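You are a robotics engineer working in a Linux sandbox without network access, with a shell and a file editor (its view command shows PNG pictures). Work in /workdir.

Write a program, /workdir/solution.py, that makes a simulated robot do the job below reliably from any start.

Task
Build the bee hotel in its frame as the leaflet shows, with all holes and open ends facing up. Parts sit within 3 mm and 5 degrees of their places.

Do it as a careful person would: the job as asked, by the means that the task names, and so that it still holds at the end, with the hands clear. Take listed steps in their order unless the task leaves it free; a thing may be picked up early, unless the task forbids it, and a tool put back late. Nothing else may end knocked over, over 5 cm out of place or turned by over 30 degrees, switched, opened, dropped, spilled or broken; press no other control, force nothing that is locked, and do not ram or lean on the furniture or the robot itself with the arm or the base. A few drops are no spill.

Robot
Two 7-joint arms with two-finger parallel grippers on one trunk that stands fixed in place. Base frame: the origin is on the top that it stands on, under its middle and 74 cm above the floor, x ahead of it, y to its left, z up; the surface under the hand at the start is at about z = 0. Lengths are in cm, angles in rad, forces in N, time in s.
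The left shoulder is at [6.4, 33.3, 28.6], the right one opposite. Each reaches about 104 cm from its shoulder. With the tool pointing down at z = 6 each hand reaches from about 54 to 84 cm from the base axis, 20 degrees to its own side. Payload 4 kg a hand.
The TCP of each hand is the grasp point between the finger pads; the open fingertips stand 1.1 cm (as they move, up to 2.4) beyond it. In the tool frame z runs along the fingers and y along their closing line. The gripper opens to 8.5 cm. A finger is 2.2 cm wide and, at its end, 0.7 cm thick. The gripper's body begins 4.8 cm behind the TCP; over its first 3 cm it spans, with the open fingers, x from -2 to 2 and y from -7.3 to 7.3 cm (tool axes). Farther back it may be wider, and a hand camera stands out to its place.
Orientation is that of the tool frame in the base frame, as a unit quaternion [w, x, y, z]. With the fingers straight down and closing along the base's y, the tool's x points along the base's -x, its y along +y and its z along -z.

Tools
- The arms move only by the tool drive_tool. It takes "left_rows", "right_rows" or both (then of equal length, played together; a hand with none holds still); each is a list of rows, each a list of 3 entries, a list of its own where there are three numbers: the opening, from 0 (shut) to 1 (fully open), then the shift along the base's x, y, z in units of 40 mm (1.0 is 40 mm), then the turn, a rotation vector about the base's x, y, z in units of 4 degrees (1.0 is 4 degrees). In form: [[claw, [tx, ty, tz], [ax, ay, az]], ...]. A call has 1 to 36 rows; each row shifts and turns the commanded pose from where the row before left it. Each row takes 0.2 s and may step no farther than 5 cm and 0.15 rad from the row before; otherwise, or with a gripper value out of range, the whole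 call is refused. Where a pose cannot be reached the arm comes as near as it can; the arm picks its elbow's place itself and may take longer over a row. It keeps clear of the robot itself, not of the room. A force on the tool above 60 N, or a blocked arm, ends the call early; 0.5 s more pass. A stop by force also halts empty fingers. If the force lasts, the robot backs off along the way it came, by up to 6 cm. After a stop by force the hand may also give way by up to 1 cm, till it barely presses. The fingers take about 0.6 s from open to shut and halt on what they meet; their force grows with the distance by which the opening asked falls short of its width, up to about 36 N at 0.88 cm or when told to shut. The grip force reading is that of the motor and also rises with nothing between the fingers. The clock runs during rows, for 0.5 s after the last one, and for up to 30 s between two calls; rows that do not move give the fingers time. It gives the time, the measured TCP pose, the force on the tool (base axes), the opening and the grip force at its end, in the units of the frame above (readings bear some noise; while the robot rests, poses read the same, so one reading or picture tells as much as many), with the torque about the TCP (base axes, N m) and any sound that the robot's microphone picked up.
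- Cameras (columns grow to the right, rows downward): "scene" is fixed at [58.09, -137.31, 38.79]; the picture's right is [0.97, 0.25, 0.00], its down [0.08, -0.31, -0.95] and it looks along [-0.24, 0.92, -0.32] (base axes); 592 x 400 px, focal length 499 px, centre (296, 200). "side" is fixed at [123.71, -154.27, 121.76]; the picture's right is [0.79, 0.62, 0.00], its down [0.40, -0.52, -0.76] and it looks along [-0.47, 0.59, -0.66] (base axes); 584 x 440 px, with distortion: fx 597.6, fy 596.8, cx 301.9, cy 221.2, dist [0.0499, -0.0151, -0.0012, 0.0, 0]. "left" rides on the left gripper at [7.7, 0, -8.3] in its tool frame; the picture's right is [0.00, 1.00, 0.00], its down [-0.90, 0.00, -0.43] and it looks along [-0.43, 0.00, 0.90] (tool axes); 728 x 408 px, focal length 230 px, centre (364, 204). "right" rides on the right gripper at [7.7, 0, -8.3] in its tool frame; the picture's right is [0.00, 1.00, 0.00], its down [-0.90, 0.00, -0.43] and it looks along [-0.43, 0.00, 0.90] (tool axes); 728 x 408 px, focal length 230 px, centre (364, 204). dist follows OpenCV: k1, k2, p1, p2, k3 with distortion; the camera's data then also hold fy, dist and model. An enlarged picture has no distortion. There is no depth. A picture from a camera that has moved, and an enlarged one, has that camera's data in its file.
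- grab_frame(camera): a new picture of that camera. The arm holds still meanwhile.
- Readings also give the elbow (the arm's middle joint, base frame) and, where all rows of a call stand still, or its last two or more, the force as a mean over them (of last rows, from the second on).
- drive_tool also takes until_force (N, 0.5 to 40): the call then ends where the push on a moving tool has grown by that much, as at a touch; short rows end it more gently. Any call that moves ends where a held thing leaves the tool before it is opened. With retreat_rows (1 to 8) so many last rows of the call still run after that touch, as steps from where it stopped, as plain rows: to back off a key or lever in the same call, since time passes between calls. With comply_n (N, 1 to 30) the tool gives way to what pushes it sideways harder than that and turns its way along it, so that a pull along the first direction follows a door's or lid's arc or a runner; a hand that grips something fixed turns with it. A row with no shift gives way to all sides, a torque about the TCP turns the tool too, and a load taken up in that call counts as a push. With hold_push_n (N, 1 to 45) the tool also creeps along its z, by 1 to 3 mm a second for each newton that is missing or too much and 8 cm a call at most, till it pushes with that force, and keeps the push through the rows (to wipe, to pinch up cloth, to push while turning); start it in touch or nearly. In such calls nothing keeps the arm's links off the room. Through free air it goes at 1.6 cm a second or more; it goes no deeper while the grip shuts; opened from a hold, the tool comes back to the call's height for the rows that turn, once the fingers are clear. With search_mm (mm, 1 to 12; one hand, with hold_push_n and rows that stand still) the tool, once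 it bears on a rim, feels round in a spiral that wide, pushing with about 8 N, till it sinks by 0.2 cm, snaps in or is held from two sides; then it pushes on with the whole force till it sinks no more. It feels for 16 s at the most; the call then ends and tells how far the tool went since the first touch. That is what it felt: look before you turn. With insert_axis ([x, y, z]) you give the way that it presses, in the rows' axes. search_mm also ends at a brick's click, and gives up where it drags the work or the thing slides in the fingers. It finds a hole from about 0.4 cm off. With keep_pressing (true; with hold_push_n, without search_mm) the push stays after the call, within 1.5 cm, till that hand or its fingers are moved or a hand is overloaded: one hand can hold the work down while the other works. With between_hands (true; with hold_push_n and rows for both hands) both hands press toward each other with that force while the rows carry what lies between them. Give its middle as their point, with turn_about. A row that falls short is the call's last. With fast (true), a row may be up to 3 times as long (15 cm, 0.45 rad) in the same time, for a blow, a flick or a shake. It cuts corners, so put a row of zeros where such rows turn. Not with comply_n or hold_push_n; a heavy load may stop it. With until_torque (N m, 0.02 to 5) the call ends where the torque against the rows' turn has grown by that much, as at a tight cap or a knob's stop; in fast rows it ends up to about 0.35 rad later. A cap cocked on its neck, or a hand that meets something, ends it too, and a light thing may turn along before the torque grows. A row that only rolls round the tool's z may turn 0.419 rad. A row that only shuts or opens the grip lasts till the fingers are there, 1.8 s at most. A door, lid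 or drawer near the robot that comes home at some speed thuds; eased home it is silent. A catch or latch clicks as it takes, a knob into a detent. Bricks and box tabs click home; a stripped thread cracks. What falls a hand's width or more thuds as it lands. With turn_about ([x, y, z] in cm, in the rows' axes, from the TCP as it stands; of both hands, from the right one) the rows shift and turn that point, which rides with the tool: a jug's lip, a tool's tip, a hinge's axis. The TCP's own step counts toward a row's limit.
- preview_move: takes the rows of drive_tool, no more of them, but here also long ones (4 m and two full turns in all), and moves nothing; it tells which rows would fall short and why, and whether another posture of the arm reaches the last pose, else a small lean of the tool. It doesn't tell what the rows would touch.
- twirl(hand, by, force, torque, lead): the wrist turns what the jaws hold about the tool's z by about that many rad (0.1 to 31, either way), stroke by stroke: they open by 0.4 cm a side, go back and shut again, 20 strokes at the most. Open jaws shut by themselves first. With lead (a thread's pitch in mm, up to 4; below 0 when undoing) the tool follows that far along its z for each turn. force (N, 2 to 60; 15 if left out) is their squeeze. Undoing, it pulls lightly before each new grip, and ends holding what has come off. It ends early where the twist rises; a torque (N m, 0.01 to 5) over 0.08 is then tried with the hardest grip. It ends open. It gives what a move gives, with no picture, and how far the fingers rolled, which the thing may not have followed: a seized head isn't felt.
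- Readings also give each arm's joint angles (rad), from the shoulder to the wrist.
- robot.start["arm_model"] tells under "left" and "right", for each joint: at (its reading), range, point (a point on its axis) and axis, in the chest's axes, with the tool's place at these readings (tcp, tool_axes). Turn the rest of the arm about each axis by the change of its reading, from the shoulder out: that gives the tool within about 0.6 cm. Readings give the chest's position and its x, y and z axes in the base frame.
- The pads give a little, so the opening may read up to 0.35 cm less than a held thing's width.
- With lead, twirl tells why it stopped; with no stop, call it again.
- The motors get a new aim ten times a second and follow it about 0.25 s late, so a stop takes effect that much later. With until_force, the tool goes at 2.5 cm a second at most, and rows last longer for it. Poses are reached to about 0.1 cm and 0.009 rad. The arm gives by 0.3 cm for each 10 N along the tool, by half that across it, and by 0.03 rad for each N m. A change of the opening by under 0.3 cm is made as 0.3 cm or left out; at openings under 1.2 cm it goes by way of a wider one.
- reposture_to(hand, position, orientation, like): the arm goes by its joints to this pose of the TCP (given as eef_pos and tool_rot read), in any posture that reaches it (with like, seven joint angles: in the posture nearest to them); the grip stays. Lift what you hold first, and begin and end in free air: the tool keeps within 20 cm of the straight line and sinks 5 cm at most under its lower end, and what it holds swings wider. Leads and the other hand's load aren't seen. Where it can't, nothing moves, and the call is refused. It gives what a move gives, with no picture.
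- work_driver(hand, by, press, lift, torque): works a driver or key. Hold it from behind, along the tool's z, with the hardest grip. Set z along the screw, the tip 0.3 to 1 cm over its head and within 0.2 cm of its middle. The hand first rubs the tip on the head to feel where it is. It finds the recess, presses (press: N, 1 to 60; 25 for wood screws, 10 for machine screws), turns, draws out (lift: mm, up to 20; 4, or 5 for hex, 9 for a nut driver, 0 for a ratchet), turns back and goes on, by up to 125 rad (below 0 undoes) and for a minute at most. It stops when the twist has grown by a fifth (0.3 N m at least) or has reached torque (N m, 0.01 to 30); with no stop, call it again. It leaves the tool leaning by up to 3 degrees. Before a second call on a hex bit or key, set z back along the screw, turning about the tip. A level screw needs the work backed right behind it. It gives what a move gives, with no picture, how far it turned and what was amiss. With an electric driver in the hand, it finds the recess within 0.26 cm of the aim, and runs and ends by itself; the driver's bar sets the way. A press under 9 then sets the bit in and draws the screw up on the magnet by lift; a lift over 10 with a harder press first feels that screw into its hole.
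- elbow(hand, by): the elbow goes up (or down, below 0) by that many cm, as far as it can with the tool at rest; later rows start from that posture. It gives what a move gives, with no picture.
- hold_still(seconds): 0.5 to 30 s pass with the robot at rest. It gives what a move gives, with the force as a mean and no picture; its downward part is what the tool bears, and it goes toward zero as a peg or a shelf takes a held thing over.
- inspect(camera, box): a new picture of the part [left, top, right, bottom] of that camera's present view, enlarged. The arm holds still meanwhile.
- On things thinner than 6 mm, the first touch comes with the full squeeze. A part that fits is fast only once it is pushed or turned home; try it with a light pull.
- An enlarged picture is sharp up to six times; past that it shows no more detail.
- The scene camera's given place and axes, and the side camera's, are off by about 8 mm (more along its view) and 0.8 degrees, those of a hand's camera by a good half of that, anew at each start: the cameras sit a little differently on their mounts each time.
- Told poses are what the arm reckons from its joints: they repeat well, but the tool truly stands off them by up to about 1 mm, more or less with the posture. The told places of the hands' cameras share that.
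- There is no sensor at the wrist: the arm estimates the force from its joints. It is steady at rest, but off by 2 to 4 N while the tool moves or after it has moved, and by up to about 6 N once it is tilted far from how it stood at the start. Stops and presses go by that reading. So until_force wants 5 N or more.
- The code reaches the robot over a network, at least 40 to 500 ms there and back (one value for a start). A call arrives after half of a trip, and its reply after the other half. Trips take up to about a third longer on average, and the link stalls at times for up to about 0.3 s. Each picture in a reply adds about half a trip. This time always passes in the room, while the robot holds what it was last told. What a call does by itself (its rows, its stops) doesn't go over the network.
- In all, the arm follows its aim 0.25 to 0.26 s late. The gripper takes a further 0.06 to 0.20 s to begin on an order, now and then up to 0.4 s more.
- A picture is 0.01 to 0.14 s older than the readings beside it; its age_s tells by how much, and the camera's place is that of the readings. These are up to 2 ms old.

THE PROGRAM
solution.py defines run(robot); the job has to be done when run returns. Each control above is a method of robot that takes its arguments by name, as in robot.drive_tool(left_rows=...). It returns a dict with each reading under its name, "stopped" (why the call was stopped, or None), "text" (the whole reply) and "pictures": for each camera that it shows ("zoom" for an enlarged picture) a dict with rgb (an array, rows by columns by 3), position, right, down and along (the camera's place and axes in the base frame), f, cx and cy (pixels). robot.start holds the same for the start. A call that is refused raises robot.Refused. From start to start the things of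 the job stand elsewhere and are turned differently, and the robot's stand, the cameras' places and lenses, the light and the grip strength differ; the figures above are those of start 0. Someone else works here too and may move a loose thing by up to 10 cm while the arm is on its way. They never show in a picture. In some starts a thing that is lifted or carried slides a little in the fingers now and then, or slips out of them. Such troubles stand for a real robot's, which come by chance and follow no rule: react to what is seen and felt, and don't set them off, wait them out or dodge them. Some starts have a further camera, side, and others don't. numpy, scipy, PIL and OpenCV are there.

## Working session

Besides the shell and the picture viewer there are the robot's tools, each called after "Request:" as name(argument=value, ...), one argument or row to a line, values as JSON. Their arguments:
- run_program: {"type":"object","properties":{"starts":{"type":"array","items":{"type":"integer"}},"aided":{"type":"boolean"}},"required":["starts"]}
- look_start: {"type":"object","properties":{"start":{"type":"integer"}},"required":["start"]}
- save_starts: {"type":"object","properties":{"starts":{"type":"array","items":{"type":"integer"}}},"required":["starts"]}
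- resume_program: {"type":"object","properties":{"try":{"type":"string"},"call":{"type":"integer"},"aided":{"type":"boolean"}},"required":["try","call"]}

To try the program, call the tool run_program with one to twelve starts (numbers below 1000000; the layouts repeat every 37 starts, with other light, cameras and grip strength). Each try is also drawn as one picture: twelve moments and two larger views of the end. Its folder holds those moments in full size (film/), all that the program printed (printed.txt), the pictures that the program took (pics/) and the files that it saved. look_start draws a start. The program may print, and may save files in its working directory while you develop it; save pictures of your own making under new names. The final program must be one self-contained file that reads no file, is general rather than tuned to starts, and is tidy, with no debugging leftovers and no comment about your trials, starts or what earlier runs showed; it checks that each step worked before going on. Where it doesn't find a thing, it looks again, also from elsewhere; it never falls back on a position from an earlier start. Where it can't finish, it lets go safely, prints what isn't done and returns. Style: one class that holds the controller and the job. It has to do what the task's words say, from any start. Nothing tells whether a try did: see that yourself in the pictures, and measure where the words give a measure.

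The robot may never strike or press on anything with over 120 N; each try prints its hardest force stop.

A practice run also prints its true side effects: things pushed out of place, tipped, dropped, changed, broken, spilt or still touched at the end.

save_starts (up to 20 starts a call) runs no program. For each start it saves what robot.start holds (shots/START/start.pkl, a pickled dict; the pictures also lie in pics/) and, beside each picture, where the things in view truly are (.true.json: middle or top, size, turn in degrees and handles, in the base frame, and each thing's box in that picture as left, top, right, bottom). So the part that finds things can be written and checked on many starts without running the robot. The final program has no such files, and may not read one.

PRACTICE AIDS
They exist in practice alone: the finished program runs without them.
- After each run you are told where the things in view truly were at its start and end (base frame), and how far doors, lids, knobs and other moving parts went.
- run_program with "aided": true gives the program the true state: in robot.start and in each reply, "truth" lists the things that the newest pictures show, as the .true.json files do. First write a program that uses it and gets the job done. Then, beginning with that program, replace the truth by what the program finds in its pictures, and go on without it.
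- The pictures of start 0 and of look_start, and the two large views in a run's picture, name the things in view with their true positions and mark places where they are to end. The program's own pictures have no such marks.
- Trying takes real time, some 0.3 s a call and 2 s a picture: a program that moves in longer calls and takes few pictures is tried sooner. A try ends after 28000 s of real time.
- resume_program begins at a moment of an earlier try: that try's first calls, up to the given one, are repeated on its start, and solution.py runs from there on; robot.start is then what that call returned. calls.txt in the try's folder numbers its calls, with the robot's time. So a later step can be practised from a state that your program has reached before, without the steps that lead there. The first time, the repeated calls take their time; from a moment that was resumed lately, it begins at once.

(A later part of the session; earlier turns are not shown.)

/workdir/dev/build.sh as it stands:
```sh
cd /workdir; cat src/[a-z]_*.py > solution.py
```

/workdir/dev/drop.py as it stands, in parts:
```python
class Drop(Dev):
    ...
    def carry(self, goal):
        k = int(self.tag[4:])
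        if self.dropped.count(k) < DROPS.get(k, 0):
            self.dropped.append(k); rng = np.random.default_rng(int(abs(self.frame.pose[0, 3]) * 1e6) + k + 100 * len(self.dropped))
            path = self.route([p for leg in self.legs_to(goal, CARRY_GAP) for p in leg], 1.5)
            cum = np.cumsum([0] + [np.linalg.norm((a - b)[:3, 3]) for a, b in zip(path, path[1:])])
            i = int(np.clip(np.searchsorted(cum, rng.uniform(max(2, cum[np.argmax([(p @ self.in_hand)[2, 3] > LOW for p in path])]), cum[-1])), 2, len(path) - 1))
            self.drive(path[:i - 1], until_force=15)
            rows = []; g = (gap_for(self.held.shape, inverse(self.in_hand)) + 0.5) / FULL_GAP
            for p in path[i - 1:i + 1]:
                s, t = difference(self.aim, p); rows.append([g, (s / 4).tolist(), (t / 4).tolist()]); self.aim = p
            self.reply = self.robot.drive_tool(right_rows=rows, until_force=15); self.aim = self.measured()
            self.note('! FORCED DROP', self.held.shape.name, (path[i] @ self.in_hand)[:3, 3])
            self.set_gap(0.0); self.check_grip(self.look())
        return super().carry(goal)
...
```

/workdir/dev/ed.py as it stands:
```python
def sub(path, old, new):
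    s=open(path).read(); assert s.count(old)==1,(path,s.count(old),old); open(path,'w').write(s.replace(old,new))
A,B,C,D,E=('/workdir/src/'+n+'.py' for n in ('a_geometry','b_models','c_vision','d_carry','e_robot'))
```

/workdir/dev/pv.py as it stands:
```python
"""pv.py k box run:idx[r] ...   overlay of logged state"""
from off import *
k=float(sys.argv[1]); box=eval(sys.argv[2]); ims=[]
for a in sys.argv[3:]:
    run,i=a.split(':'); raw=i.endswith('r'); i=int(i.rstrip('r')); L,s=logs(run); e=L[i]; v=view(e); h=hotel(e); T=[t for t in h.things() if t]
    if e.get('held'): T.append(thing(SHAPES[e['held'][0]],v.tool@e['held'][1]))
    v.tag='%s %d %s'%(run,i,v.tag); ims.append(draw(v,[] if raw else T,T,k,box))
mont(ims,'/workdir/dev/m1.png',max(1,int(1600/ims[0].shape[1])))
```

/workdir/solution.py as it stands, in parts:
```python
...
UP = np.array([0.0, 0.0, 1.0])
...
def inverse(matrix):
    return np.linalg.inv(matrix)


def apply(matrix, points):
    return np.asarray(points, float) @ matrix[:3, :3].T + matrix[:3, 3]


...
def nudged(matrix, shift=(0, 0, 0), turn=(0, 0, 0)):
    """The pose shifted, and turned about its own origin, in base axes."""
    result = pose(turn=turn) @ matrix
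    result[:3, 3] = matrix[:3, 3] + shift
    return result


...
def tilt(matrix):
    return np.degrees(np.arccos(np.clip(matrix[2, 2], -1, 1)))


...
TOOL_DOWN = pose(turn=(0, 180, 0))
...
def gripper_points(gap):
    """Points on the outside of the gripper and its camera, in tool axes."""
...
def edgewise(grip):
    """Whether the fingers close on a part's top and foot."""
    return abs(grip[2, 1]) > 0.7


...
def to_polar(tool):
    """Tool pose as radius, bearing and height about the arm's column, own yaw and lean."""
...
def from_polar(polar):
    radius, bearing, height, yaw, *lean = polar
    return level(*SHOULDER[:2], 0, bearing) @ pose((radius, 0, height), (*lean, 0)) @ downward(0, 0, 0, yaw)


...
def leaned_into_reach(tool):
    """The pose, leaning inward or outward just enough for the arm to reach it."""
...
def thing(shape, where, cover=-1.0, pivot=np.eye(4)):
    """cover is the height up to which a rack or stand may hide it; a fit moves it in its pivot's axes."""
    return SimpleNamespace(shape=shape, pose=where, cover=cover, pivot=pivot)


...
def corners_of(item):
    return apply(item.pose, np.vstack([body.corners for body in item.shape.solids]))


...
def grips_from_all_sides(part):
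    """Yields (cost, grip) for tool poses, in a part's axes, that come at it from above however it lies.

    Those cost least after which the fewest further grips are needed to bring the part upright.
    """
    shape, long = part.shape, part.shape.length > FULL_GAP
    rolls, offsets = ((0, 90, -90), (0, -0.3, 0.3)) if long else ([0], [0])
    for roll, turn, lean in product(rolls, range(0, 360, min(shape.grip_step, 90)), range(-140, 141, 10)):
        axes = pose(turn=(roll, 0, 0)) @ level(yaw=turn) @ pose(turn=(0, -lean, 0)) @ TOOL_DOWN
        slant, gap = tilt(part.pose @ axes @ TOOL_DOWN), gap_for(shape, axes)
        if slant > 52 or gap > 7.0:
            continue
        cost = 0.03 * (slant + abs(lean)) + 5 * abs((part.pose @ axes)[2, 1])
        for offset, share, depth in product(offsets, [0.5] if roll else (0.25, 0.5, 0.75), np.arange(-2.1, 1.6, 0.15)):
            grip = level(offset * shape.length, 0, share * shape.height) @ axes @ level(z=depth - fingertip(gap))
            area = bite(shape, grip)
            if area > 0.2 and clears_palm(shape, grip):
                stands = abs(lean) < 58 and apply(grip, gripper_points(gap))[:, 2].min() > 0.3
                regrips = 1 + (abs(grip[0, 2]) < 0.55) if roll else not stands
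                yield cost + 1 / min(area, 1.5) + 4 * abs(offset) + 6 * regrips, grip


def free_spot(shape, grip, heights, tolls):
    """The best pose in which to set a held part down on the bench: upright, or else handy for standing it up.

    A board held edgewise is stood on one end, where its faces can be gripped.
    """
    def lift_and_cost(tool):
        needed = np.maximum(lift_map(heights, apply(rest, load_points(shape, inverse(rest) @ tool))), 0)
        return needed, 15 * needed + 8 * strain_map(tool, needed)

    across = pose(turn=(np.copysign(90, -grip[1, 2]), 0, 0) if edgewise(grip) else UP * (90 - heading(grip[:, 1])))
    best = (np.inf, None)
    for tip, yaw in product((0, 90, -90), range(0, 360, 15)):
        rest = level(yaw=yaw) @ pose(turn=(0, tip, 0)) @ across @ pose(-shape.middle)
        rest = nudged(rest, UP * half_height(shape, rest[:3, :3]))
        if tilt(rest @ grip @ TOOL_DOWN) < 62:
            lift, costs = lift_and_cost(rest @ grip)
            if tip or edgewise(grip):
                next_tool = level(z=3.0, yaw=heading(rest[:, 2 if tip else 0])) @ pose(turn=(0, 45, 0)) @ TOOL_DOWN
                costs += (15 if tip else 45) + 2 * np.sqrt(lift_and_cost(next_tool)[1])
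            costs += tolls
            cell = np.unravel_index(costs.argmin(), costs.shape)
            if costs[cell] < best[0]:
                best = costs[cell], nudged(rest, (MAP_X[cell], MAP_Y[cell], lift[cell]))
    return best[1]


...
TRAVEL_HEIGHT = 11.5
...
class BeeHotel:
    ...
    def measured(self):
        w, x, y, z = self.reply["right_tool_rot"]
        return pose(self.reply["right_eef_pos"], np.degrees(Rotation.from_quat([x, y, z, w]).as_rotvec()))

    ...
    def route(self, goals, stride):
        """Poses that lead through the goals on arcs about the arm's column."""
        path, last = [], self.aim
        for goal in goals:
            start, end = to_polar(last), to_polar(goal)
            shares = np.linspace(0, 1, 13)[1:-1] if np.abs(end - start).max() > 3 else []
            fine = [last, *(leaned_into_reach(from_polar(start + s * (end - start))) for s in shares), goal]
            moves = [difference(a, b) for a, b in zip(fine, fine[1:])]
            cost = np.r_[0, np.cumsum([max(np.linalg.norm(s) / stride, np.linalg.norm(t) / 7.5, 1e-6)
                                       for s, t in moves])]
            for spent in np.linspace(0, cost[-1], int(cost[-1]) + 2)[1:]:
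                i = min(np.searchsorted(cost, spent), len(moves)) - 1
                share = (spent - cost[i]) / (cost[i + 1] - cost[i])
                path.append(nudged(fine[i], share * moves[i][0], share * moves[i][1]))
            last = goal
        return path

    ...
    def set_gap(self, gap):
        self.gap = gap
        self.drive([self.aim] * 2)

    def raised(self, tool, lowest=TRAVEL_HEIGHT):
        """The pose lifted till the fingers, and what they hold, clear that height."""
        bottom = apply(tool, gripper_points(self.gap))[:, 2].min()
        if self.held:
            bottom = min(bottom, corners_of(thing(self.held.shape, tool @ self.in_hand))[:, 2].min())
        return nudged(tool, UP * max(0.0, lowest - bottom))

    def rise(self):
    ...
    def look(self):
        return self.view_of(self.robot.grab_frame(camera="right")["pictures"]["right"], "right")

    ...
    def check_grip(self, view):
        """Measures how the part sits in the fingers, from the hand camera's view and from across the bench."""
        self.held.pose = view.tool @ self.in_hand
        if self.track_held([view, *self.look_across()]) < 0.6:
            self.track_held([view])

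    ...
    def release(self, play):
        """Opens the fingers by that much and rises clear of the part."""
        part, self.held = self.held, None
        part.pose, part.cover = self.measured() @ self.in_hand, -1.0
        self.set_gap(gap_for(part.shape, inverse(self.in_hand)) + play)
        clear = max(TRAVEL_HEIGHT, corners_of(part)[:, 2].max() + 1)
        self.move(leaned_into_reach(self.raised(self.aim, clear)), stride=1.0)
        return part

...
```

```bash
cd /workdir/dev && python pv.py 0.7 None 037_start228:75 037_start228:77 037_start228:90 037_start228:92 037_start232:15 037_start232:17 037_start232:21 037_start228:17; sed -n '/FORCED/,/#24/p' ../runs/037_start232/notes.txt | sed 's/  */ /g' | cut -c1-130 | grep -v "frame\|across" | head -20; sed -n '/FORCED/,/#28/p' ../runs/037_start228/notes.txt | sed 's/  */ /g' | cut -c1-130 | grep -v "frame\|across" | head -20
```

```text
! FORCED DROP grooved shelf [ 45. -58. 8.45] #14
 in hand [ 0.05 0.05 -0.18 -0.65 -0.21 -0.32] (0.34,72) (0.40,163) #16
 in hand [-0.04 0.03 -0.35 -0.62 -0.57 -0.42] (0.40,77) #16
 way [(6, 8.4)] #16
 in hand [-0.07 -0.08 -0.27 0.08 -0.15 -0.4 ] (0.38,74) (0.43,169) #18
 in hand [-0.23 -0.05 -0.23 0.09 -0.38 -0.42] (0.37,81) #18
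 in hand [-0.3 0.03 -0.39 -0.38 -0.36 -1.16] (0.36,68) (0.45,156) #20
 in hand [-0.31 0.03 -0.35 -0.37 -0.49 -1.37] (0.39,70) #20
! short [ 0.28 -0.87 0.87] [-1.3 -0.54 -0.35] [-0.49 0.54 -0.01 1.75 0.03 0.83 -1.14] #20
! align blocked #20
 in hand [-2.25 0.02 -0.16 0.08 -1.32 -1.66] (0.42,93) (0.55,132) SLID #22
 in hand [-1.21 0.03 -0.62 -0.03 3.23 -1.71] (0.53,92) SLID #22
! hover stopped [ 0.1 -0.46 -0.46] #22
! FORCED DROP plain shelf [ 38. -57. 8.43] #183
 lost in path of 2 foot [ 37.97 -56.97 8.4 ] #183
LOST [ 37.96 -56.9 14.66] #183
 locate plain shelf [ 37.68 -57.07 7.82] [-0. 0.45 0.89] 0.96 #187
! rescue plain shelf 1.52 [ 37.69 -58.41 5.13] [ 38.91 -35.48 11.93 126.16 -13.46 -9.57] #187
 seen plain shelf [ 0.04 0.03 -0.04] (1.00,144) #188
 seen plain shelf [ 0.02 0. -0. ] (0.99,144) #189
! FORCED DROP grooved shelf [ 36.52 -62.07 8.45] #14
 in hand [ -1.01 -0.17 1.35 0.65 -20.64 0.1 ] (0.68,113) (0.37,188) SLID #16
 in hand [ -1.2 -0.18 -0.74 0.97 -38.3 0.27] (0.91,151) SLID #16
 way [(10, 8.4)] #16
 in hand [ -1.2 -0.18 -1.01 1.21 -39.22 0.14] (0.92,149) (0.58,196) #18
 in hand [ -1.19 -0.17 -1.11 1.16 -39.72 0.11] (0.89,149) (0.65,193) #20
 aligned 1 [ 0.03 -0. 0.09 0.02 0.36 0.13] #20
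 entry 0.00 [ 0.07 -0.04 -0.88 0.09 0.44 0.1 ] #20
 in hand [ -1.16 -0.07 -1.3 0.2 -36.24 -0.04] (0.81,88) (0.71,190) SLID #22
 entered [ 0.15 0.06 -0.71 1.04 3.92 -0.04] #22
 in hand [ -1.12 0.01 -1.35 -0.52 -36.11 -0.38] (0.81,92) (0.75,188) #24
 in hand [ -1.28 0.03 -1.35 -0.57 -35.89 -0.5 ] (0.77,92) (0.76,186) #26
 aligned 1 [-0.01 -0.02 0.01 0.06 0.09 0.05] #26
 entry 0.00 [ 0.03 -0.02 -0.85 0.19 0.68 0.17] #26
```

View /workdir/dev/m1.png

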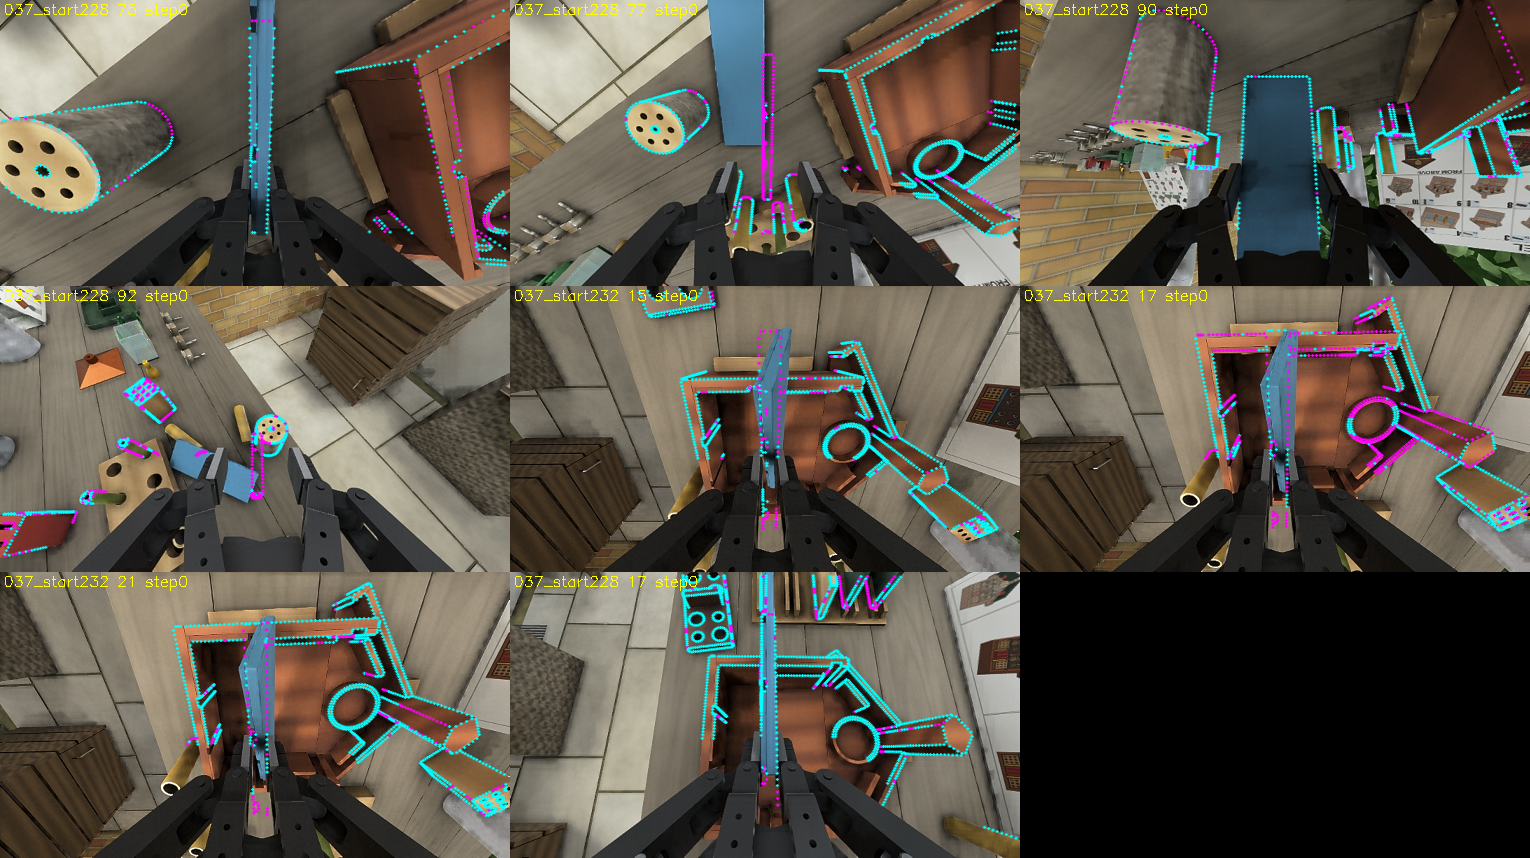

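```bash
cd /workdir/dev && python - <<'E'
from ed import *
sub(E,'''        """Poses that lead through the goals on arcs about the arm's column."""''','''        """Poses that lead through the goals on arcs about the arm's column, none of which dips below its ends."""''')
sub(E,'''            start, end = to_polar(last), to_polar(goal)
''','''            start, end, lowest = to_polar(last), to_polar(goal), min(self.bottom(last), self.bottom(goal))
''')
sub(E,'''            fine = [last, *(leaned_into_reach(from_polar(start + s * (end - start))) for s in shares), goal]
''','''            between = [self.raised(from_polar(start + share * (end - start)), lowest) for share in shares]
            fine = [last, *map(leaned_into_reach, between), goal]
''')
sub(E,'''    def raised(self, tool, lowest=TRAVEL_HEIGHT):
        """The pose lifted till the fingers, and what they hold, clear that height."""
        bottom = apply(tool, gripper_points(self.gap))[:, 2].min()
        if self.held:
            bottom = min(bottom, corners_of(thing(self.held.shape, tool @ self.in_hand))[:, 2].min())
        return nudged(tool, UP * max(0.0, lowest - bottom))
''','''    def bottom(self, tool):
        """The height of the lowest point of the gripper and of what it holds."""
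        points = [apply(tool, gripper_points(self.gap))]
        if self.held:
            points.append(corners_of(thing(self.held.shape, tool @ self.in_hand)))
        return np.vstack(points)[:, 2].min()

    def raised(self, tool, lowest=TRAVEL_HEIGHT):
        """The pose lifted till the fingers, and what they hold, clear that height."""
        return nudged(tool, UP * max(0.0, lowest - self.bottom(tool)))
''')
sub(E,"corners_of(part)[:, 2].max() + 1)\n","corners_of(part)[:, 2].max() + 2 * play)\n")
s=open('drop.py').read()
s=s.replace("""            self.dropped.append(k); rng""","""            rng""").replace("""            i = int(np.clip""","""            if cum[-1] < 8: return super().carry(goal)
            self.dropped.append(k)
            i = int(np.clip""").replace("self.set_gap(0.0); self.check_grip(self.look())","""self.reply = self.robot.drive_tool(right_rows=[[g, [0, 0, 0], [0, 0, 0]]] * 2 + [[g, [0, 0, 0.25], [0, 0, 0]]] * 4); self.in_hand = inverse(self.measured()) @ self.aim @ self.in_hand; self.aim = self.measured()
            self.set_gap(0.0); self.check_grip(self.look())""")
open('drop.py','w').write(s)
E
sh build.sh; (cat drop.py; echo; echo "KEEP = (0, 1); DROPS = {0: 2, 1: 2}; LOW = 6") >> ../solution.py; cd ..; python -c "import solution"
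```

```text
(no output)
```

Request:
run_program(
  starts=[223,226,228,231,235],
  aided=true,
)

```text
start 223: the program ran to its end; ended at 419 s after 202 calls; force stops 0; side effects: none; picture: runs/038_start223/film.png
truly, at the start (base frame, cm): grooved shelf board middle [41.5, -79.0, 3.6], turned 90.0 degrees; plain shelf board middle [36.5, -79.0, 3.6], turned 90.0 degrees; divider board middle [46.5, -83.7, 3.6], turned 90.0 degrees; drilled block middle [22.4, -41.8, 3.7], turned -54.0 degrees; roof board middle [31.5, -79.0, 5.0], turned 90.0 degrees; divider board middle [46.5, -74.3, 3.6], turned 90.0 degrees; drilled block middle [42.9, -17.5, 3.7], turned -143.0 degrees; roof board middle [26.5, -79.0, 5.0], turned 90.0 degrees; lacewing block middle [18.8, -24.5, 3.7], turned -101.0 degrees; cane plate middle [55.9, -72.7, 1.7], turned 91.0 degrees; thick bamboo cane middle [13.9, -42.9, 4.5], turned -22.0 degrees; thin bamboo cane middle [29.0, -29.5, 4.5], turned 90.0 degrees; thin bamboo cane middle [35.0, -23.7, 4.5], turned 90.0 degrees; thick bamboo cane middle [60.6, -15.6, 4.5], turned 109.0 degrees; thick bamboo cane middle [52.9, -19.4, 4.5], turned -109.0 degrees; thin bamboo cane middle [29.0, -17.9, 4.5], turned 90.0 degrees
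truly, at the end (base frame, cm): grooved shelf board middle [46.3, -48.9, 4.2], turned 90.0 degrees; plain shelf board middle [37.7, -49.0, 4.2], turned -90.0 degrees; divider board middle [46.5, -83.7, 3.6], turned 90.0 degrees; drilled block middle [22.4, -41.8, 3.7], turned -54.0 degrees; roof board middle [31.5, -79.0, 5.0], turned 90.0 degrees; divider board middle [46.5, -74.3, 3.6], turned 90.0 degrees; drilled block middle [42.9, -17.5, 3.7], turned -143.0 degrees; roof board middle [26.5, -79.0, 5.0], turned 90.0 degrees; lacewing block middle [18.8, -24.5, 3.7], turned -101.0 degrees; cane plate middle [55.9, -72.7, 1.7], turned 91.0 degrees; thick bamboo cane middle [13.9, -42.9, 4.5], turned -22.0 degrees; thin bamboo cane middle [29.0, -29.5, 4.5], turned 90.0 degrees; thin bamboo cane middle [35.0, -23.7, 4.5], turned 90.0 degrees; thick bamboo cane middle [60.6, -15.6, 4.5], turned 109.0 degrees; thick bamboo cane middle [52.9, -19.4, 4.5], turned -109.0 degrees; thin bamboo cane middle [29.0, -17.9, 4.5], turned 90.0 degrees
the grooved shelf slipped out of the fingers; looking for it
The bee hotel is built.

start 226: the program ran to its end; ended at 451 s after 228 calls; force stops 0; side effects: none; picture: runs/038_start226/film.png
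truly, at the start (base frame, cm): grooved shelf board middle [41.5, -79.0, 3.6], turned 90.0 degrees; plain shelf board middle [36.5, -79.0, 3.6], turned 90.0 degrees; divider board middle [46.5, -83.7, 3.6], turned 90.0 degrees; drilled block middle [42.8, -23.7, 3.7], turned -2.0 degrees; roof board middle [31.5, -79.0, 5.0], turned 90.0 degrees; divider board middle [46.5, -74.3, 3.6], turned 90.0 degrees; drilled block middle [41.4, -15.6, 3.7], turned -138.0 degrees; roof board middle [26.5, -79.0, 5.0], turned 90.0 degrees; lacewing block middle [20.2, -12.5, 3.7], turned 171.0 degrees; cane plate middle [56.6, -74.2, 1.7], turned 91.0 degrees; thick bamboo cane middle [52.7, -21.8, 4.5], turned 62.0 degrees; thin bamboo cane middle [29.0, -29.5, 4.5], turned 90.0 degrees; thin bamboo cane middle [35.0, -23.7, 4.5], turned 90.0 degrees; thick bamboo cane middle [13.8, -33.1, 4.5], turned -112.0 degrees; thick bamboo cane middle [54.6, -33.4, 4.5], turned 99.0 degrees; thin bamboo cane middle [29.0, -17.9, 4.5], turned 90.0 degrees
truly, at the end (base frame, cm): grooved shelf board middle [46.4, -49.2, 4.2], turned -90.0 degrees; plain shelf board middle [37.8, -49.1, 4.2], turned 90.0 degrees; divider board middle [46.5, -83.7, 3.6], turned 90.0 degrees; drilled block middle [42.8, -23.7, 3.7], turned -2.0 degrees; roof board middle [31.5, -79.0, 5.0], turned 90.0 degrees; divider board middle [46.5, -74.3, 3.6], turned 90.0 degrees; drilled block middle [41.4, -15.6, 3.7], turned -138.0 degrees; roof board middle [26.5, -79.0, 5.0], turned 90.0 degrees; lacewing block middle [20.2, -12.5, 3.7], turned 171.0 degrees; cane plate middle [56.6, -74.2, 1.7], turned 91.0 degrees; thick bamboo cane middle [52.7, -21.8, 4.5], turned 62.0 degrees; thin bamboo cane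 middle [29.0, -29.5, 4.5], turned 90.0 degrees; thin bamboo cane middle [35.0, -23.7, 4.5], turned 90.0 degrees; thick bamboo cane middle [13.8, -33.1, 4.5], turned -112.0 degrees; thick bamboo cane middle [54.6, -33.4, 4.5], turned 99.0 degrees; thin bamboo cane middle [29.0, -17.9, 4.5], turned 90.0 degrees
the grooved shelf slipped out of the fingers; looking for it
the plain shelf slipped out of the fingers; looking for it
The bee hotel is built.

start 228: the program ran to its end; ended at 306 s after 156 calls; force stops 0; side effects: none; picture: runs/038_start228/film.png
truly, at the start (base frame, cm): grooved shelf board middle [36.5, -84.0, 3.6], turned 90.0 degrees; plain shelf board middle [31.5, -84.0, 3.6], turned 90.0 degrees; divider board middle [41.5, -88.7, 3.6], turned 90.0 degrees; drilled block middle [17.6, -33.2, 3.7], turned 79.0 degrees; roof board middle [26.5, -84.0, 5.0], turned 90.0 degrees; divider board middle [41.5, -79.3, 3.6], turned 90.0 degrees; drilled block middle [34.6, -6.6, 3.7], turned -67.0 degrees; roof board middle [21.5, -84.0, 5.0], turned 90.0 degrees; lacewing block middle [11.7, -21.1, 3.7], turned -120.0 degrees; cane plate middle [51.5, -77.6, 1.7], turned 99.0 degrees; thick bamboo cane middle [15.4, -42.4, 4.5], turned -160.0 degrees; thin bamboo cane middle [24.0, -34.5, 4.5], turned 90.0 degrees; thin bamboo cane middle [30.0, -28.7, 4.5], turned 90.0 degrees; thick bamboo cane middle [34.0, -33.9, 4.5], turned -135.0 degrees; thick bamboo cane middle [40.0, -25.8, 4.5], turned -64.0 degrees; thin bamboo cane middle [24.0, -22.9, 4.5], turned 90.0 degrees
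truly, at the end (base frame, cm): grooved shelf board middle [41.3, -54.0, 4.2], turned 90.0 degrees; plain shelf board middle [32.7, -54.0, 4.2], turned 90.0 degrees; divider board middle [41.5, -88.7, 3.6], turned 90.0 degrees; drilled block middle [17.6, -33.2, 3.7], turned 79.0 degrees; roof board middle [26.1, -84.0, 5.0], turned 90.0 degrees; divider board middle [41.5, -79.3, 3.6], turned 90.0 degrees; drilled block middle [34.6, -6.6, 3.7], turned -67.0 degrees; roof board middle [21.5, -84.0, 5.0], turned 90.0 degrees; lacewing block middle [11.7, -21.1, 3.7], turned -120.0 degrees; cane plate middle [51.5, -77.6, 1.7], turned 99.0 degrees; thick bamboo cane middle [15.4, -42.4, 4.5], turned -160.0 degrees; thin bamboo cane middle [24.0, -34.5, 4.5], turned 90.0 degrees; thin bamboo cane middle [30.0, -28.7, 4.5], turned 90.0 degrees; thick bamboo cane middle [34.0, -33.9, 4.5], turned -135.0 degrees; thick bamboo cane middle [40.0, -25.8, 4.5], turned -64.0 degrees; thin bamboo cane middle [24.0, -22.9, 4.5], turned 90.0 degrees
the grooved shelf slipped out of the fingers; looking for it
the plain shelf slipped out of the fingers; looking for it
The bee hotel is built.

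start 231: the program ran to its end; ended at 448 s after 225 calls; force stops 0; side effects: none; picture: runs/038_start231/film.png
truly, at the start (base frame, cm): grooved shelf board middle [31.5, -79.0, 3.6], turned 90.0 degrees; plain shelf board middle [26.5, -79.0, 3.6], turned 90.0 degrees; divider board middle [36.5, -83.7, 3.6], turned 90.0 degrees; drilled block middle [42.4, -13.7, 3.7], turned 28.0 degrees; roof board middle [21.5, -79.0, 5.0], turned 90.0 degrees; divider board middle [36.5, -74.3, 3.6], turned 90.0 degrees; drilled block middle [47.9, -38.2, 3.7], turned 115.0 degrees; roof board middle [16.5, -79.0, 5.0], turned 90.0 degrees; lacewing block middle [35.4, -30.5, 3.7], turned 0.0 degrees; cane plate middle [45.6, -82.5, 1.7], turned 80.0 degrees; thick bamboo cane middle [13.6, -26.5, 4.5], turned -70.0 degrees; thin bamboo cane middle [19.0, -29.5, 4.5], turned 90.0 degrees; thin bamboo cane middle [25.0, -23.7, 4.5], turned 90.0 degrees; thick bamboo cane middle [30.8, -20.1, 4.5], turned -66.0 degrees; thick bamboo cane middle [34.7, -4.8, 4.5], turned 13.0 degrees; thin bamboo cane middle [19.0, -17.9, 4.5], turned 90.0 degrees
truly, at the end (base frame, cm): grooved shelf board middle [36.4, -49.2, 4.2], turned 90.0 degrees; plain shelf board middle [27.7, -49.2, 4.2], turned 90.0 degrees; divider board middle [36.5, -83.7, 3.6], turned 90.0 degrees; drilled block middle [42.4, -13.7, 3.7], turned 28.0 degrees; roof board middle [21.5, -79.0, 5.0], turned 90.0 degrees; divider board middle [36.5, -74.3, 3.6], turned 90.0 degrees; drilled block middle [47.9, -38.2, 3.7], turned 115.0 degrees; roof board middle [16.5, -79.0, 5.0], turned 90.0 degrees; lacewing block middle [35.4, -30.5, 3.7], turned 0.0 degrees; cane plate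 middle [45.6, -82.5, 1.7], turned 80.0 degrees; thick bamboo cane middle [13.6, -26.5, 4.5], turned -70.0 degrees; thin bamboo cane middle [19.0, -29.5, 4.5], turned 90.0 degrees; thin bamboo cane middle [25.0, -23.7, 4.5], turned 90.0 degrees; thick bamboo cane middle [30.8, -20.1, 4.5], turned -66.0 degrees; thick bamboo cane middle [34.7, -4.8, 4.5], turned 13.0 degrees; thin bamboo cane middle [19.0, -17.9, 4.5], turned 90.0 degrees
the grooved shelf slipped out of the fingers; looking for it
the plain shelf slipped out of the fingers; looking for it
The bee hotel is built.

start 235: the program ran to its end; ended at 341 s after 155 calls; force stops 0; side effects: none; picture: runs/038_start235/film.png
truly, at the start (base frame, cm): grooved shelf board middle [41.5, -79.0, 3.6], turned 90.0 degrees; plain shelf board middle [36.5, -79.0, 3.6], turned 90.0 degrees; divider board middle [46.5, -83.7, 3.6], turned 90.0 degrees; drilled block middle [23.3, -26.4, 3.7], turned 81.0 degrees; roof board middle [31.5, -79.0, 5.0], turned 90.0 degrees; divider board middle [46.5, -74.3, 3.6], turned 90.0 degrees; drilled block middle [56.0, -24.3, 3.7], turned -13.0 degrees; roof board middle [26.5, -79.0, 5.0], turned 90.0 degrees; lacewing block middle [56.8, -9.3, 3.7], turned -56.0 degrees; cane plate middle [55.7, -81.7, 1.7], turned 99.0 degrees; thick bamboo cane middle [48.0, -26.7, 4.5], turned 32.0 degrees; thin bamboo cane middle [29.0, -29.5, 4.5], turned 90.0 degrees; thin bamboo cane middle [35.0, -23.7, 4.5], turned 90.0 degrees; thick bamboo cane middle [14.6, -23.4, 4.5], turned 177.0 degrees; thick bamboo cane middle [42.2, -28.9, 4.5], turned 51.0 degrees; thin bamboo cane middle [29.0, -17.9, 4.5], turned 90.0 degrees
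truly, at the end (base frame, cm): grooved shelf board middle [46.3, -48.9, 4.2], turned 90.0 degrees; plain shelf board middle [37.7, -49.0, 4.2], turned 90.0 degrees; divider board middle [46.5, -83.7, 3.6], turned 90.0 degrees; drilled block middle [23.3, -26.4, 3.7], turned 81.0 degrees; roof board middle [31.5, -79.0, 5.0], turned 90.0 degrees; divider board middle [46.5, -74.3, 3.6], turned 90.0 degrees; drilled block middle [56.0, -24.3, 3.7], turned -13.0 degrees; roof board middle [26.5, -79.0, 5.0], turned 90.0 degrees; lacewing block middle [56.8, -9.3, 3.7], turned -56.0 degrees; cane plate middle [55.7, -81.7, 1.7], turned 99.0 degrees; thick bamboo cane middle [48.0, -26.7, 4.5], turned 32.0 degrees; thin bamboo cane middle [29.0, -29.5, 4.5], turned 90.0 degrees; thin bamboo cane middle [35.0, -23.7, 4.5], turned 90.0 degrees; thick bamboo cane middle [14.6, -23.4, 4.5], turned 177.0 degrees; thick bamboo cane middle [42.2, -28.9, 4.5], turned 51.0 degrees; thin bamboo cane middle [29.0, -17.9, 4.5], turned 90.0 degrees
the grooved shelf slipped out of the fingers; looking for it
the plain shelf slipped out of the fingers; looking for it
The bee hotel is built.
```

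```bash
cd /workdir/dev && cat > dr.sh <<'E'
r=$1; shift
for s in "$@"; do echo "#### $s"; grep -E "^== step|^!|locate|FAILED|check|STOP" ../runs/${r}_start$s/notes.txt | grep -v "unwind\|! down" | sed 's/  */ /g; s/ shelf//; s/\(\.[0-9]\)[0-9] /\1 /g; s/\[ /[/g' | cut -c1-100 | head -${N:-26}; done
E
sh dr.sh 038 223 226 228 231 235
```

```text
#### 223
== step 0 t 42.4 #12
! FORCED DROP grooved [41.5 -64.0 8.45] #14
 locate grooved [39.1 -66.2 6.52] [-0.8 -0.1 0.45] 0.8 #18
! rescue grooved 11.1 [41.7 -65.6 5.18] [46.8 -44.1 7.6 150.7 -32.1 -2.09] #18
! set down [24.4 -61.5 8.7] [0.8 -0.5 0. ] [36.2 -53.6 9.5 294.5 -45.5 -20.41] #24
! rescue grooved 3.4 [24.5 -61.4 8.7 ] [39.1 -53.1 10.2 203.1 -15.7 36.79] #28
 locate grooved [28.8 -56.1 3.8 ] [0.7 -0.6 0.09] 0.8 #33
! rescue grooved 14.2 [26.6 -54.0 3.55] [32.4 -45.9 4.7 93.2 21.3 -3.82] #33
! set down [63.6 -28.5 0.89] [-0.8 -0.5 0. ] [55.1 3.0 1.9 296.9 0.0 -0.47] #39
! rescue grooved 9.6 [63.6 -28.5 0.89] [55.6 2.0 2.2 297.9 35.3 18.73] #43
! set down [56.5 -26.4 8.7] [0.5 -0.8 0. ] [50.7 3.6 9.9 26.7 22.0 -43.93] #49
! rescue grooved 3.4 [56.5 -26.3 8.7 ] [53.2 2.0 11.6 297.9 35.3 18.75] #53
 check [0.1 -0.0 -0.0 0.0 0.0 -0.06] (0.97,116) #64
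== step 1 t 328.0 #64
 locate plain [36.1 -78.9 3.7 ] [-0.0 -0. 1. ] 0.9 #69
! rescue plain 1.6 [36.4 -78.9 0.71] [54.7 -57.0 8.3 327.0 4.3 -2.83] #69
 check [-0.0 -0.0 0.0 0.0 -0.0 0.18] (1.00,106) #80
#### 226
== step 0 t 40.4 #12
! FORCED DROP grooved [44. -55. 8.45] #14
 locate grooved [45.9 -51.9 5.36] [-1. -0.0 0.02] 0.8 #18
! rescue grooved 8.6 [48.9 -51.7 5.29] [44.3 -25.7 6.6 298.5 13.0 8.59] #18
! set down [46.1 -10.2 9.06] [0.9 -0.2 0. ] [47.5 26.1 9.9 48.6 37.1 -32.87] #24
! rescue grooved 3.4 [46.1 -10.2 9.06] [50.5 24.8 10.8 140.1 25.6 30.72] #28
 check [-0.0 -0.0 0.0 0.0 -0.0 0.22] (0.85,116) #45
== step 1 t 215.0 #45
! FORCED DROP plain [36.5 -65.0 8.39] #47
 locate plain [38.4 -70.5 2.81] [-0.9 0.2 -0.05] 0.8 #51
! rescue plain 13.4 [41.3 -71.1 2.96] [49.3 -48.8 4.3 306.7 -7.9 -9.5 ] #51
! set down [54.5 -62.4 3.08] [0.5 -0.8 0. ] [59.3 -32.6 4.7 62.8 -0.2 0.08] #57
! rescue plain 9.2 [54.4 -62.4 3.08] [58.8 -33.5 4.3 243.5 35.8 -17.81] #61
 locate plain [55.8 -64.8 1.4 ] [0.4 -0.8 0.12] 0.8 #66
! rescue plain 10.2 [54.4 -62.2 1.06] [58.4 -33.5 2.9 64.0 29.4 -22.17] #66
! set down [46. -12. 8.7] [1. 0. 0.] [48.5 27.6 9.9 61.2 -44.2 24.42] #72
! rescue plain 3.8 [46. -11.9 8.7] [49.8 25.0 9.5 154.9 16.9 36.25] #76
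 check [-0.0 -0.0 0.0 0.0 0.0 0.05] (0.99,78) #87
#### 228
== step 0 t 41.3 #12
! FORCED DROP grooved [36.5 -66.0 8.45] #14
 locate grooved [36.6 -68.8 7.7 ] [0.0 -0.5 0.86] 0.8 #18
! rescue grooved 1.7 [36.5 -67.2 5.12] [47.5 -49.9 9.9 139.0 12.9 16.13] #18
 check [-0.0 -0.0 -0.0 0.1 0.0 -0.11] (0.97,144) #29
== step 1 t 152.4 #29
! FORCED DROP plain [31.5 -73.1 8.21] #31
 locate plain [29.3 -73.7 5.04] [-0.8 -0.0 0.48] 0.9 #35
! rescue plain 11.6 [31.9 -73.5 3.6 ] [46.7 -59.7 5.5 163.2 -36.7 -17.51] #35
! set down [38.4 -31.5 8.7] [0.8 -0.5 0. ] [35.2 0.7 9.2 240.2 -42.3 25.1 ] #41
! rescue plain 3.4 [38.4 -31.4 8.7 ] [36.3 -1.1 9.9 151.1 24.1 43.8 ] #45
 check [0.0 -0.1 0.0 -0.3 0.0 -0.1 ] (0.99,146) #56
#### 231
== step 0 t 43.7 #12
! FORCED DROP grooved [31.5 -65.0 8.45] #14
 locate grooved [32.0 -67.6 6.73] [0.1 -0.3 0.92] 0.9 #18
! rescue grooved 1.9 [31.8 -66.4 3.98] [43.8 -52.9 9.7 142.3 2.9 13.77] #18
 check [-0.1 -0.0 -0.0 0.1 -0.1 0.19] (0.85,219) #35
== step 1 t 183.5 #35
! FORCED DROP plain [26.5 -69.2 7.75] #37
 locate plain [30.9 -69.4 2.54] [-0.9 -0.1 0.03] 0.9 #41
! rescue plain 13.3 [33.9 -69.1 2.47] [44. -55.4 3.5 152.7 -7.1 -10.52] #41
! set down [49. -70. 1.4] [-1. 0. 0.] [54.4 -42.8 2.7 133.4 -0.6 0.09] #47
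! rescue plain 9.4 [49.0 -70.0 1.4 ] [53.7 -41.8 2.8 131.8 -29.8 -26.68] #51
! set down [40.1 -64.2 8.7 ] [0.9 -0.2 0. ] [48.3 -38.9 9.7 293.2 -48.5 -21.02] #57
! rescue plain 9.4 [40.1 -64.2 8.7 ] [48.5 -39.9 9.7 114.9 -36.2 -16.85] #61
! set down [40.1 -64.2 8.7 ] [0.9 -0.2 0. ] [48.4 -39.9 9.7 114.8 -35.9 -16.31] #67
! rescue plain 9.4 [40.1 -64.1 8.7 ] [52.3 -38.9 12.6 203.9 -12.1 27.41] #71
 check [-0.0 0.0 0.0 -0.0 0.0 0.14] (1.00,92) #82
#### 235
== step 0 t 48.4 #12
! FORCED DROP grooved [41.4 -59.9 8.45] #14
 locate grooved [41.7 -63.1 7.66] [0. -0.6 0.8] 0.9 #18
! rescue grooved 1.8 [41.7 -61.4 5.25] [48.1 -42.1 11.3 132.5 19.7 17.93] #18
 check [0.0 0.0 -0. 0.6 0.0 -0.03] (0.93,220) #29
== step 1 t 169.6 #29
! FORCED DROP plain [36.4 -69.0 8.44] #31
 locate plain [40.3 -69.9 2.72] [-1. 0.0 -0.02] 0.9 #35
! rescue plain 10.2 [43.2 -70.1 2.77] [54.3 -51.5 4.9 317.1 18.9 18.79] #35
! set down [58.6 -63.5 8.7] [-0.8 -0.5 0. ] [58.4 -32.1 14.6 331.9 -24.0 -44.35] #41
! rescue plain 3.4 [58.6 -63.5 8.7 ] [58.4 -34.5 11.3 244.5 36.1 -17.18] #45
 check [-0.0 -0.0 0.0 0. 0.0 -0.31] (0.98,108) #56
```

```bash
cd /workdir/dev && cp -r ../src src_034 && python - <<'E'
from ed import *
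sub(D,"        if tilt(rest @ grip @ TOOL_DOWN) < 62:\n","        if tilt(rest @ grip @ TOOL_DOWN) < (75 if edgewise(grip) else 62):\n")
sub(D,"regrips = 1 + (abs(grip[0, 2]) < 0.55) if roll else not stands","regrips = np.interp(abs(grip[0, 2]), (0.15, 0.4, 0.6), (2, 1.3, 1)) if roll else not stands")
E
sh build.sh; (cat drop.py; echo; echo "KEEP = (0, 1, 2, 17, 18); DROPS = {0: 1, 1: 1, 2: 1, 3: 1, 4: 1}; LOW = 4.5") >> ../solution.py; cd ..; python -c "import solution"
```

```text
(no output)
```

Request:
run_program(
  starts=[225,230,233,238],
  aided=true,
)

```text
start 225: the program ran to its end; ended at 1199 s after 397 calls; force stops 0; side effects: wj bees grooved shelf on the floor; picture: runs/039_start225/film.png
truly, at the start (base frame, cm): grooved shelf board middle [41.5, -79.0, 3.6], turned 90.0 degrees; plain shelf board middle [36.5, -79.0, 3.6], turned 90.0 degrees; divider board middle [46.5, -83.7, 3.6], turned 90.0 degrees; drilled block middle [15.4, -36.4, 3.7], turned -127.0 degrees; roof board middle [31.5, -79.0, 5.0], turned 90.0 degrees; divider board middle [46.5, -74.3, 3.6], turned 90.0 degrees; drilled block middle [23.1, -16.5, 3.7], turned 95.0 degrees; roof board middle [26.5, -79.0, 5.0], turned 90.0 degrees; lacewing block middle [44.1, -0.9, 3.7], turned 153.0 degrees; cane plate middle [55.7, -84.7, 1.7], turned -97.0 degrees; thick bamboo cane middle [20.0, -59.3, 4.5], turned -57.0 degrees; thin bamboo cane middle [29.0, -29.5, 4.5], turned 90.0 degrees; thin bamboo cane middle [35.0, -23.7, 4.5], turned 90.0 degrees; thick bamboo cane middle [42.4, -19.1, 4.5], turned 113.0 degrees; thick bamboo cane middle [48.9, -31.2, 4.5], turned 149.0 degrees; thin bamboo cane middle [29.0, -17.9, 4.5], turned 90.0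 degrees
truly, at the end (base frame, cm): grooved shelf board middle [79.9, -56.6, -73.5], turned 41.0 degrees; plain shelf board middle [37.7, -49.0, 4.2], turned 90.0 degrees; divider board middle [49.3, -52.0, 4.2], turned -179.0 degrees; drilled block middle [15.3, -36.3, 3.7], turned -124.0 degrees; roof board middle [32.9, -55.5, 5.6], turned 125.0 degrees; divider board middle [49.0, -54.9, 4.2], turned 180.0 degrees; drilled block middle [23.1, -16.5, 3.7], turned 95.0 degrees; roof board middle [23.4, -41.5, 1.3], turned 159.0 degrees; lacewing block middle [44.1, -0.9, 3.7], turned 153.0 degrees; cane plate middle [55.7, -84.7, 1.7], turned -97.0 degrees; thick bamboo cane middle [20.0, -59.3, 4.5], turned -57.0 degrees; thin bamboo cane middle [29.0, -29.5, 4.5], turned 90.0 degrees; thin bamboo cane middle [35.0, -23.7, 4.5], turned 90.0 degrees; thick bamboo cane middle [42.4, -19.1, 4.5], turned 113.0 degrees; thick bamboo cane middle [48.9, -31.2, 4.5], turned 149.0 degrees; thin bamboo cane middle [29.0, -17.9, 4.5], turned 90.0 degrees
the grooved shelf slipped out of the fingers; looking for it
skip 0 the grooved shelf was not found
the plain shelf slipped out of the fingers; looking for it
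the divider slipped out of the fingers; looking for it
the roof board slipped out of the fingers; looking for it
the roof board slipped out of the fingers; looking for it
skip 4 the roof board can't be gripped as it lies
The bee hotel is built.

start 230: the program ran to its end; ended at 506 s after 264 calls; force stops 0; side effects: none; picture: runs/039_start230/film.png
truly, at the start (base frame, cm): grooved shelf board middle [41.5, -79.0, 3.6], turned 90.0 degrees; plain shelf board middle [36.5, -79.0, 3.6], turned 90.0 degrees; divider board middle [46.5, -83.7, 3.6], turned 90.0 degrees; drilled block middle [57.6, -37.9, 3.7], turned -77.0 degrees; roof board middle [31.5, -79.0, 5.0], turned 90.0 degrees; divider board middle [46.5, -74.3, 3.6], turned 90.0 degrees; drilled block middle [42.7, -2.7, 3.7], turned 152.0 degrees; roof board middle [26.5, -79.0, 5.0], turned 90.0 degrees; lacewing block middle [16.9, -21.7, 3.7], turned 96.0 degrees; cane plate middle [54.9, -74.8, 1.7], turned -109.0 degrees; thick bamboo cane middle [38.9, -26.5, 4.5], turned 177.0 degrees; thin bamboo cane middle [29.0, -29.5, 4.5], turned 90.0 degrees; thin bamboo cane middle [35.0, -23.7, 4.5], turned 90.0 degrees; thick bamboo cane middle [10.1, -39.9, 4.5], turned 9.0 degrees; thick bamboo cane middle [23.1, -24.7, 4.5], turned 119.0 degrees; thin bamboo cane middle [29.0, -17.9, 4.5], turned 90.0 degrees
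truly, at the end (base frame, cm): grooved shelf board middle [46.3, -49.0, 4.2], turned 90.0 degrees; plain shelf board middle [37.8, -48.9, 4.2], turned -90.0 degrees; divider board middle [49.4, -51.8, 4.2], turned -180.0 degrees; drilled block middle [57.6, -37.9, 3.7], turned -77.0 degrees; roof board middle [29.5, -60.4, 0.5], turned 125.0 degrees; divider board middle [48.8, -66.2, 0.4], turned 176.0 degrees; drilled block middle [42.7, -2.7, 3.7], turned 152.0 degrees; roof board middle [33.0, -55.4, 5.6], turned 125.0 degrees; lacewing block middle [16.9, -21.7, 3.7], turned 96.0 degrees; cane plate middle [54.9, -74.8, 1.7], turned -109.0 degrees; thick bamboo cane middle [38.9, -26.5, 4.5], turned 177.0 degrees; thin bamboo cane middle [29.0, -29.5, 4.5], turned 90.0 degrees; thin bamboo cane middle [35.0, -23.7, 4.5], turned 90.0 degrees; thick bamboo cane middle [10.1, -39.9, 4.5], turned 9.0 degrees; thick bamboo cane middle [23.1, -24.7, 4.5], turned 119.0 degrees; thin bamboo cane middle [29.0, -17.9, 4.5], turned 90.0 degrees
the grooved shelf slipped out of the fingers; looking for it
the plain shelf slipped out of the fingers; looking for it
the divider slipped out of the fingers; looking for it
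the roof board slipped out of the fingers; looking for it
skip 4 the roof board can't be gripped as it lies
The bee hotel is built.

start 233: the program ran to its end; ended at 588 s after 295 calls; force stops 0; side effects: none; picture: runs/039_start233/film.png
truly, at the start (base frame, cm): grooved shelf board middle [41.5, -79.0, 3.6], turned 90.0 degrees; plain shelf board middle [36.5, -79.0, 3.6], turned 90.0 degrees; divider board middle [46.5, -83.7, 3.6], turned 90.0 degrees; drilled block middle [17.3, -39.1, 3.7], turned 164.0 degrees; roof board middle [31.5, -79.0, 5.0], turned 90.0 degrees; divider board middle [46.5, -74.3, 3.6], turned 90.0 degrees; drilled block middle [21.9, -3.5, 3.7], turned -55.0 degrees; roof board middle [26.5, -79.0, 5.0], turned 90.0 degrees; lacewing block middle [18.4, -28.2, 3.7], turned -22.0 degrees; cane plate middle [55.7, -78.2, 1.7], turned 90.0 degrees; thick bamboo cane middle [42.1, -22.8, 4.5], turned 116.0 degrees; thin bamboo cane middle [29.0, -29.5, 4.5], turned 90.0 degrees; thin bamboo cane middle [35.0, -23.7, 4.5], turned 90.0 degrees; thick bamboo cane middle [39.4, -16.4, 4.5], turned -167.0 degrees; thick bamboo cane middle [11.5, -26.6, 4.5], turned -6.0 degrees; thin bamboo cane middle [29.0, -17.9, 4.5], turned 90.0 degrees
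truly, at the end (base frame, cm): grooved shelf board middle [46.4, -49.0, 4.2], turned 90.0 degrees; plain shelf board middle [37.8, -48.9, 4.2], turned -90.0 degrees; divider board middle [49.3, -51.9, 4.2], turned -180.0 degrees; drilled block middle [17.2, -39.1, 3.7], turned 164.0 degrees; roof board middle [33.0, -55.4, 5.6], turned 125.0 degrees; divider board middle [49.0, -60.1, 2.9], turned 180.0 degrees; drilled block middle [21.9, -3.5, 3.7], turned -55.0 degrees; roof board middle [33.0, -42.6, 5.6], turned -125.0 degrees; lacewing block middle [18.4, -28.2, 3.7], turned -22.0 degrees; cane plate middle [55.7, -78.2, 1.7], turned 90.0 degrees; thick bamboo cane middle [42.1, -22.8, 4.5], turned 116.0 degrees; thin bamboo cane middle [29.0, -29.5, 4.5], turned 90.0 degrees; thin bamboo cane middle [35.0, -23.7, 4.5], turned 90.0 degrees; thick bamboo cane middle [39.4, -16.4, 4.5], turned -167.0 degrees; thick bamboo cane middle [11.5, -26.6, 4.5], turned -6.0 degrees; thin bamboo cane middle [29.0, -17.9, 4.5], turned 90.0 degrees
the grooved shelf slipped out of the fingers; looking for it
the plain shelf slipped out of the fingers; looking for it
the divider slipped out of the fingers; looking for it
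the roof board slipped out of the fingers; looking for it
the roof board slipped out of the fingers; looking for it
The bee hotel is built.

start 238: the program ran to its end; ended at 1117 s after 416 calls; force stops 0; side effects: wj bees grooved shelf on the floor; picture: runs/039_start238/film.png
truly, at the start (base frame, cm): grooved shelf board middle [36.5, -74.0, 3.6], turned 90.0 degrees; plain shelf board middle [31.5, -74.0, 3.6], turned 90.0 degrees; divider board middle [41.5, -78.7, 3.6], turned 90.0 degrees; drilled block middle [6.3, -20.4, 3.7], turned 16.0 degrees; roof board middle [26.5, -74.0, 5.0], turned 90.0 degrees; divider board middle [41.5, -69.3, 3.6], turned 90.0 degrees; drilled block middle [39.5, 0.0, 3.7], turned 121.0 degrees; roof board middle [21.5, -74.0, 5.0], turned 90.0 degrees; lacewing block middle [43.3, -16.8, 3.7], turned -104.0 degrees; cane plate middle [51.8, -69.3, 1.7], turned 96.0 degrees; thick bamboo cane middle [42.1, -26.5, 4.5], turned 54.0 degrees; thin bamboo cane middle [24.0, -24.5, 4.5], turned 90.0 degrees; thin bamboo cane middle [30.0, -18.7, 4.5], turned 90.0 degrees; thick bamboo cane middle [15.5, -49.6, 4.5], turned 87.0 degrees; thick bamboo cane middle [51.5, -16.6, 4.5], turned 137.0 degrees; thin bamboo cane middle [24.0, -12.9, 4.5], turned 90.0 degrees
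truly, at the end (base frame, cm): grooved shelf board middle [-13.8, -60.2, -73.5], turned -160.0 degrees; plain shelf board middle [32.7, -44.0, 4.2], turned 90.0 degrees; divider board middle [44.2, -46.9, 4.2], turned -180.0 degrees; drilled block middle [6.3, -20.4, 3.7], turned 16.0 degrees; roof board middle [27.9, -50.3, 5.6], turned 125.0 degrees; divider board middle [44.8, -55.1, 2.9], turned 180.0 degrees; drilled block middle [39.5, 0.0, 3.7], turned 121.0 degrees; roof board middle [27.9, -37.5, 5.6], turned -125.0 degrees; lacewing block middle [43.3, -16.8, 3.7], turned -104.0 degrees; cane plate middle [51.8, -69.3, 1.7], turned 96.0 degrees; thick bamboo cane middle [42.1, -26.5, 4.5], turned 54.0 degrees; thin bamboo cane middle [24.0, -24.5, 4.5], turned 90.0 degrees; thin bamboo cane middle [30.0, -18.7, 4.5], turned 90.0 degrees; thick bamboo cane middle [15.5, -49.6, 4.5], turned 87.0 degrees; thick bamboo cane middle [51.5, -16.6, 4.5], turned 137.0 degrees; thin bamboo cane middle [24.0, -12.9, 4.5], turned 90.0 degrees
the grooved shelf slipped out of the fingers; looking for it
skip 0 the grooved shelf was not found
the plain shelf slipped out of the fingers; looking for it
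the divider slipped out of the fingers; looking for it
the roof board slipped out of the fingers; looking for it
the roof board slipped out of the fingers; looking for it
The bee hotel is built.
```

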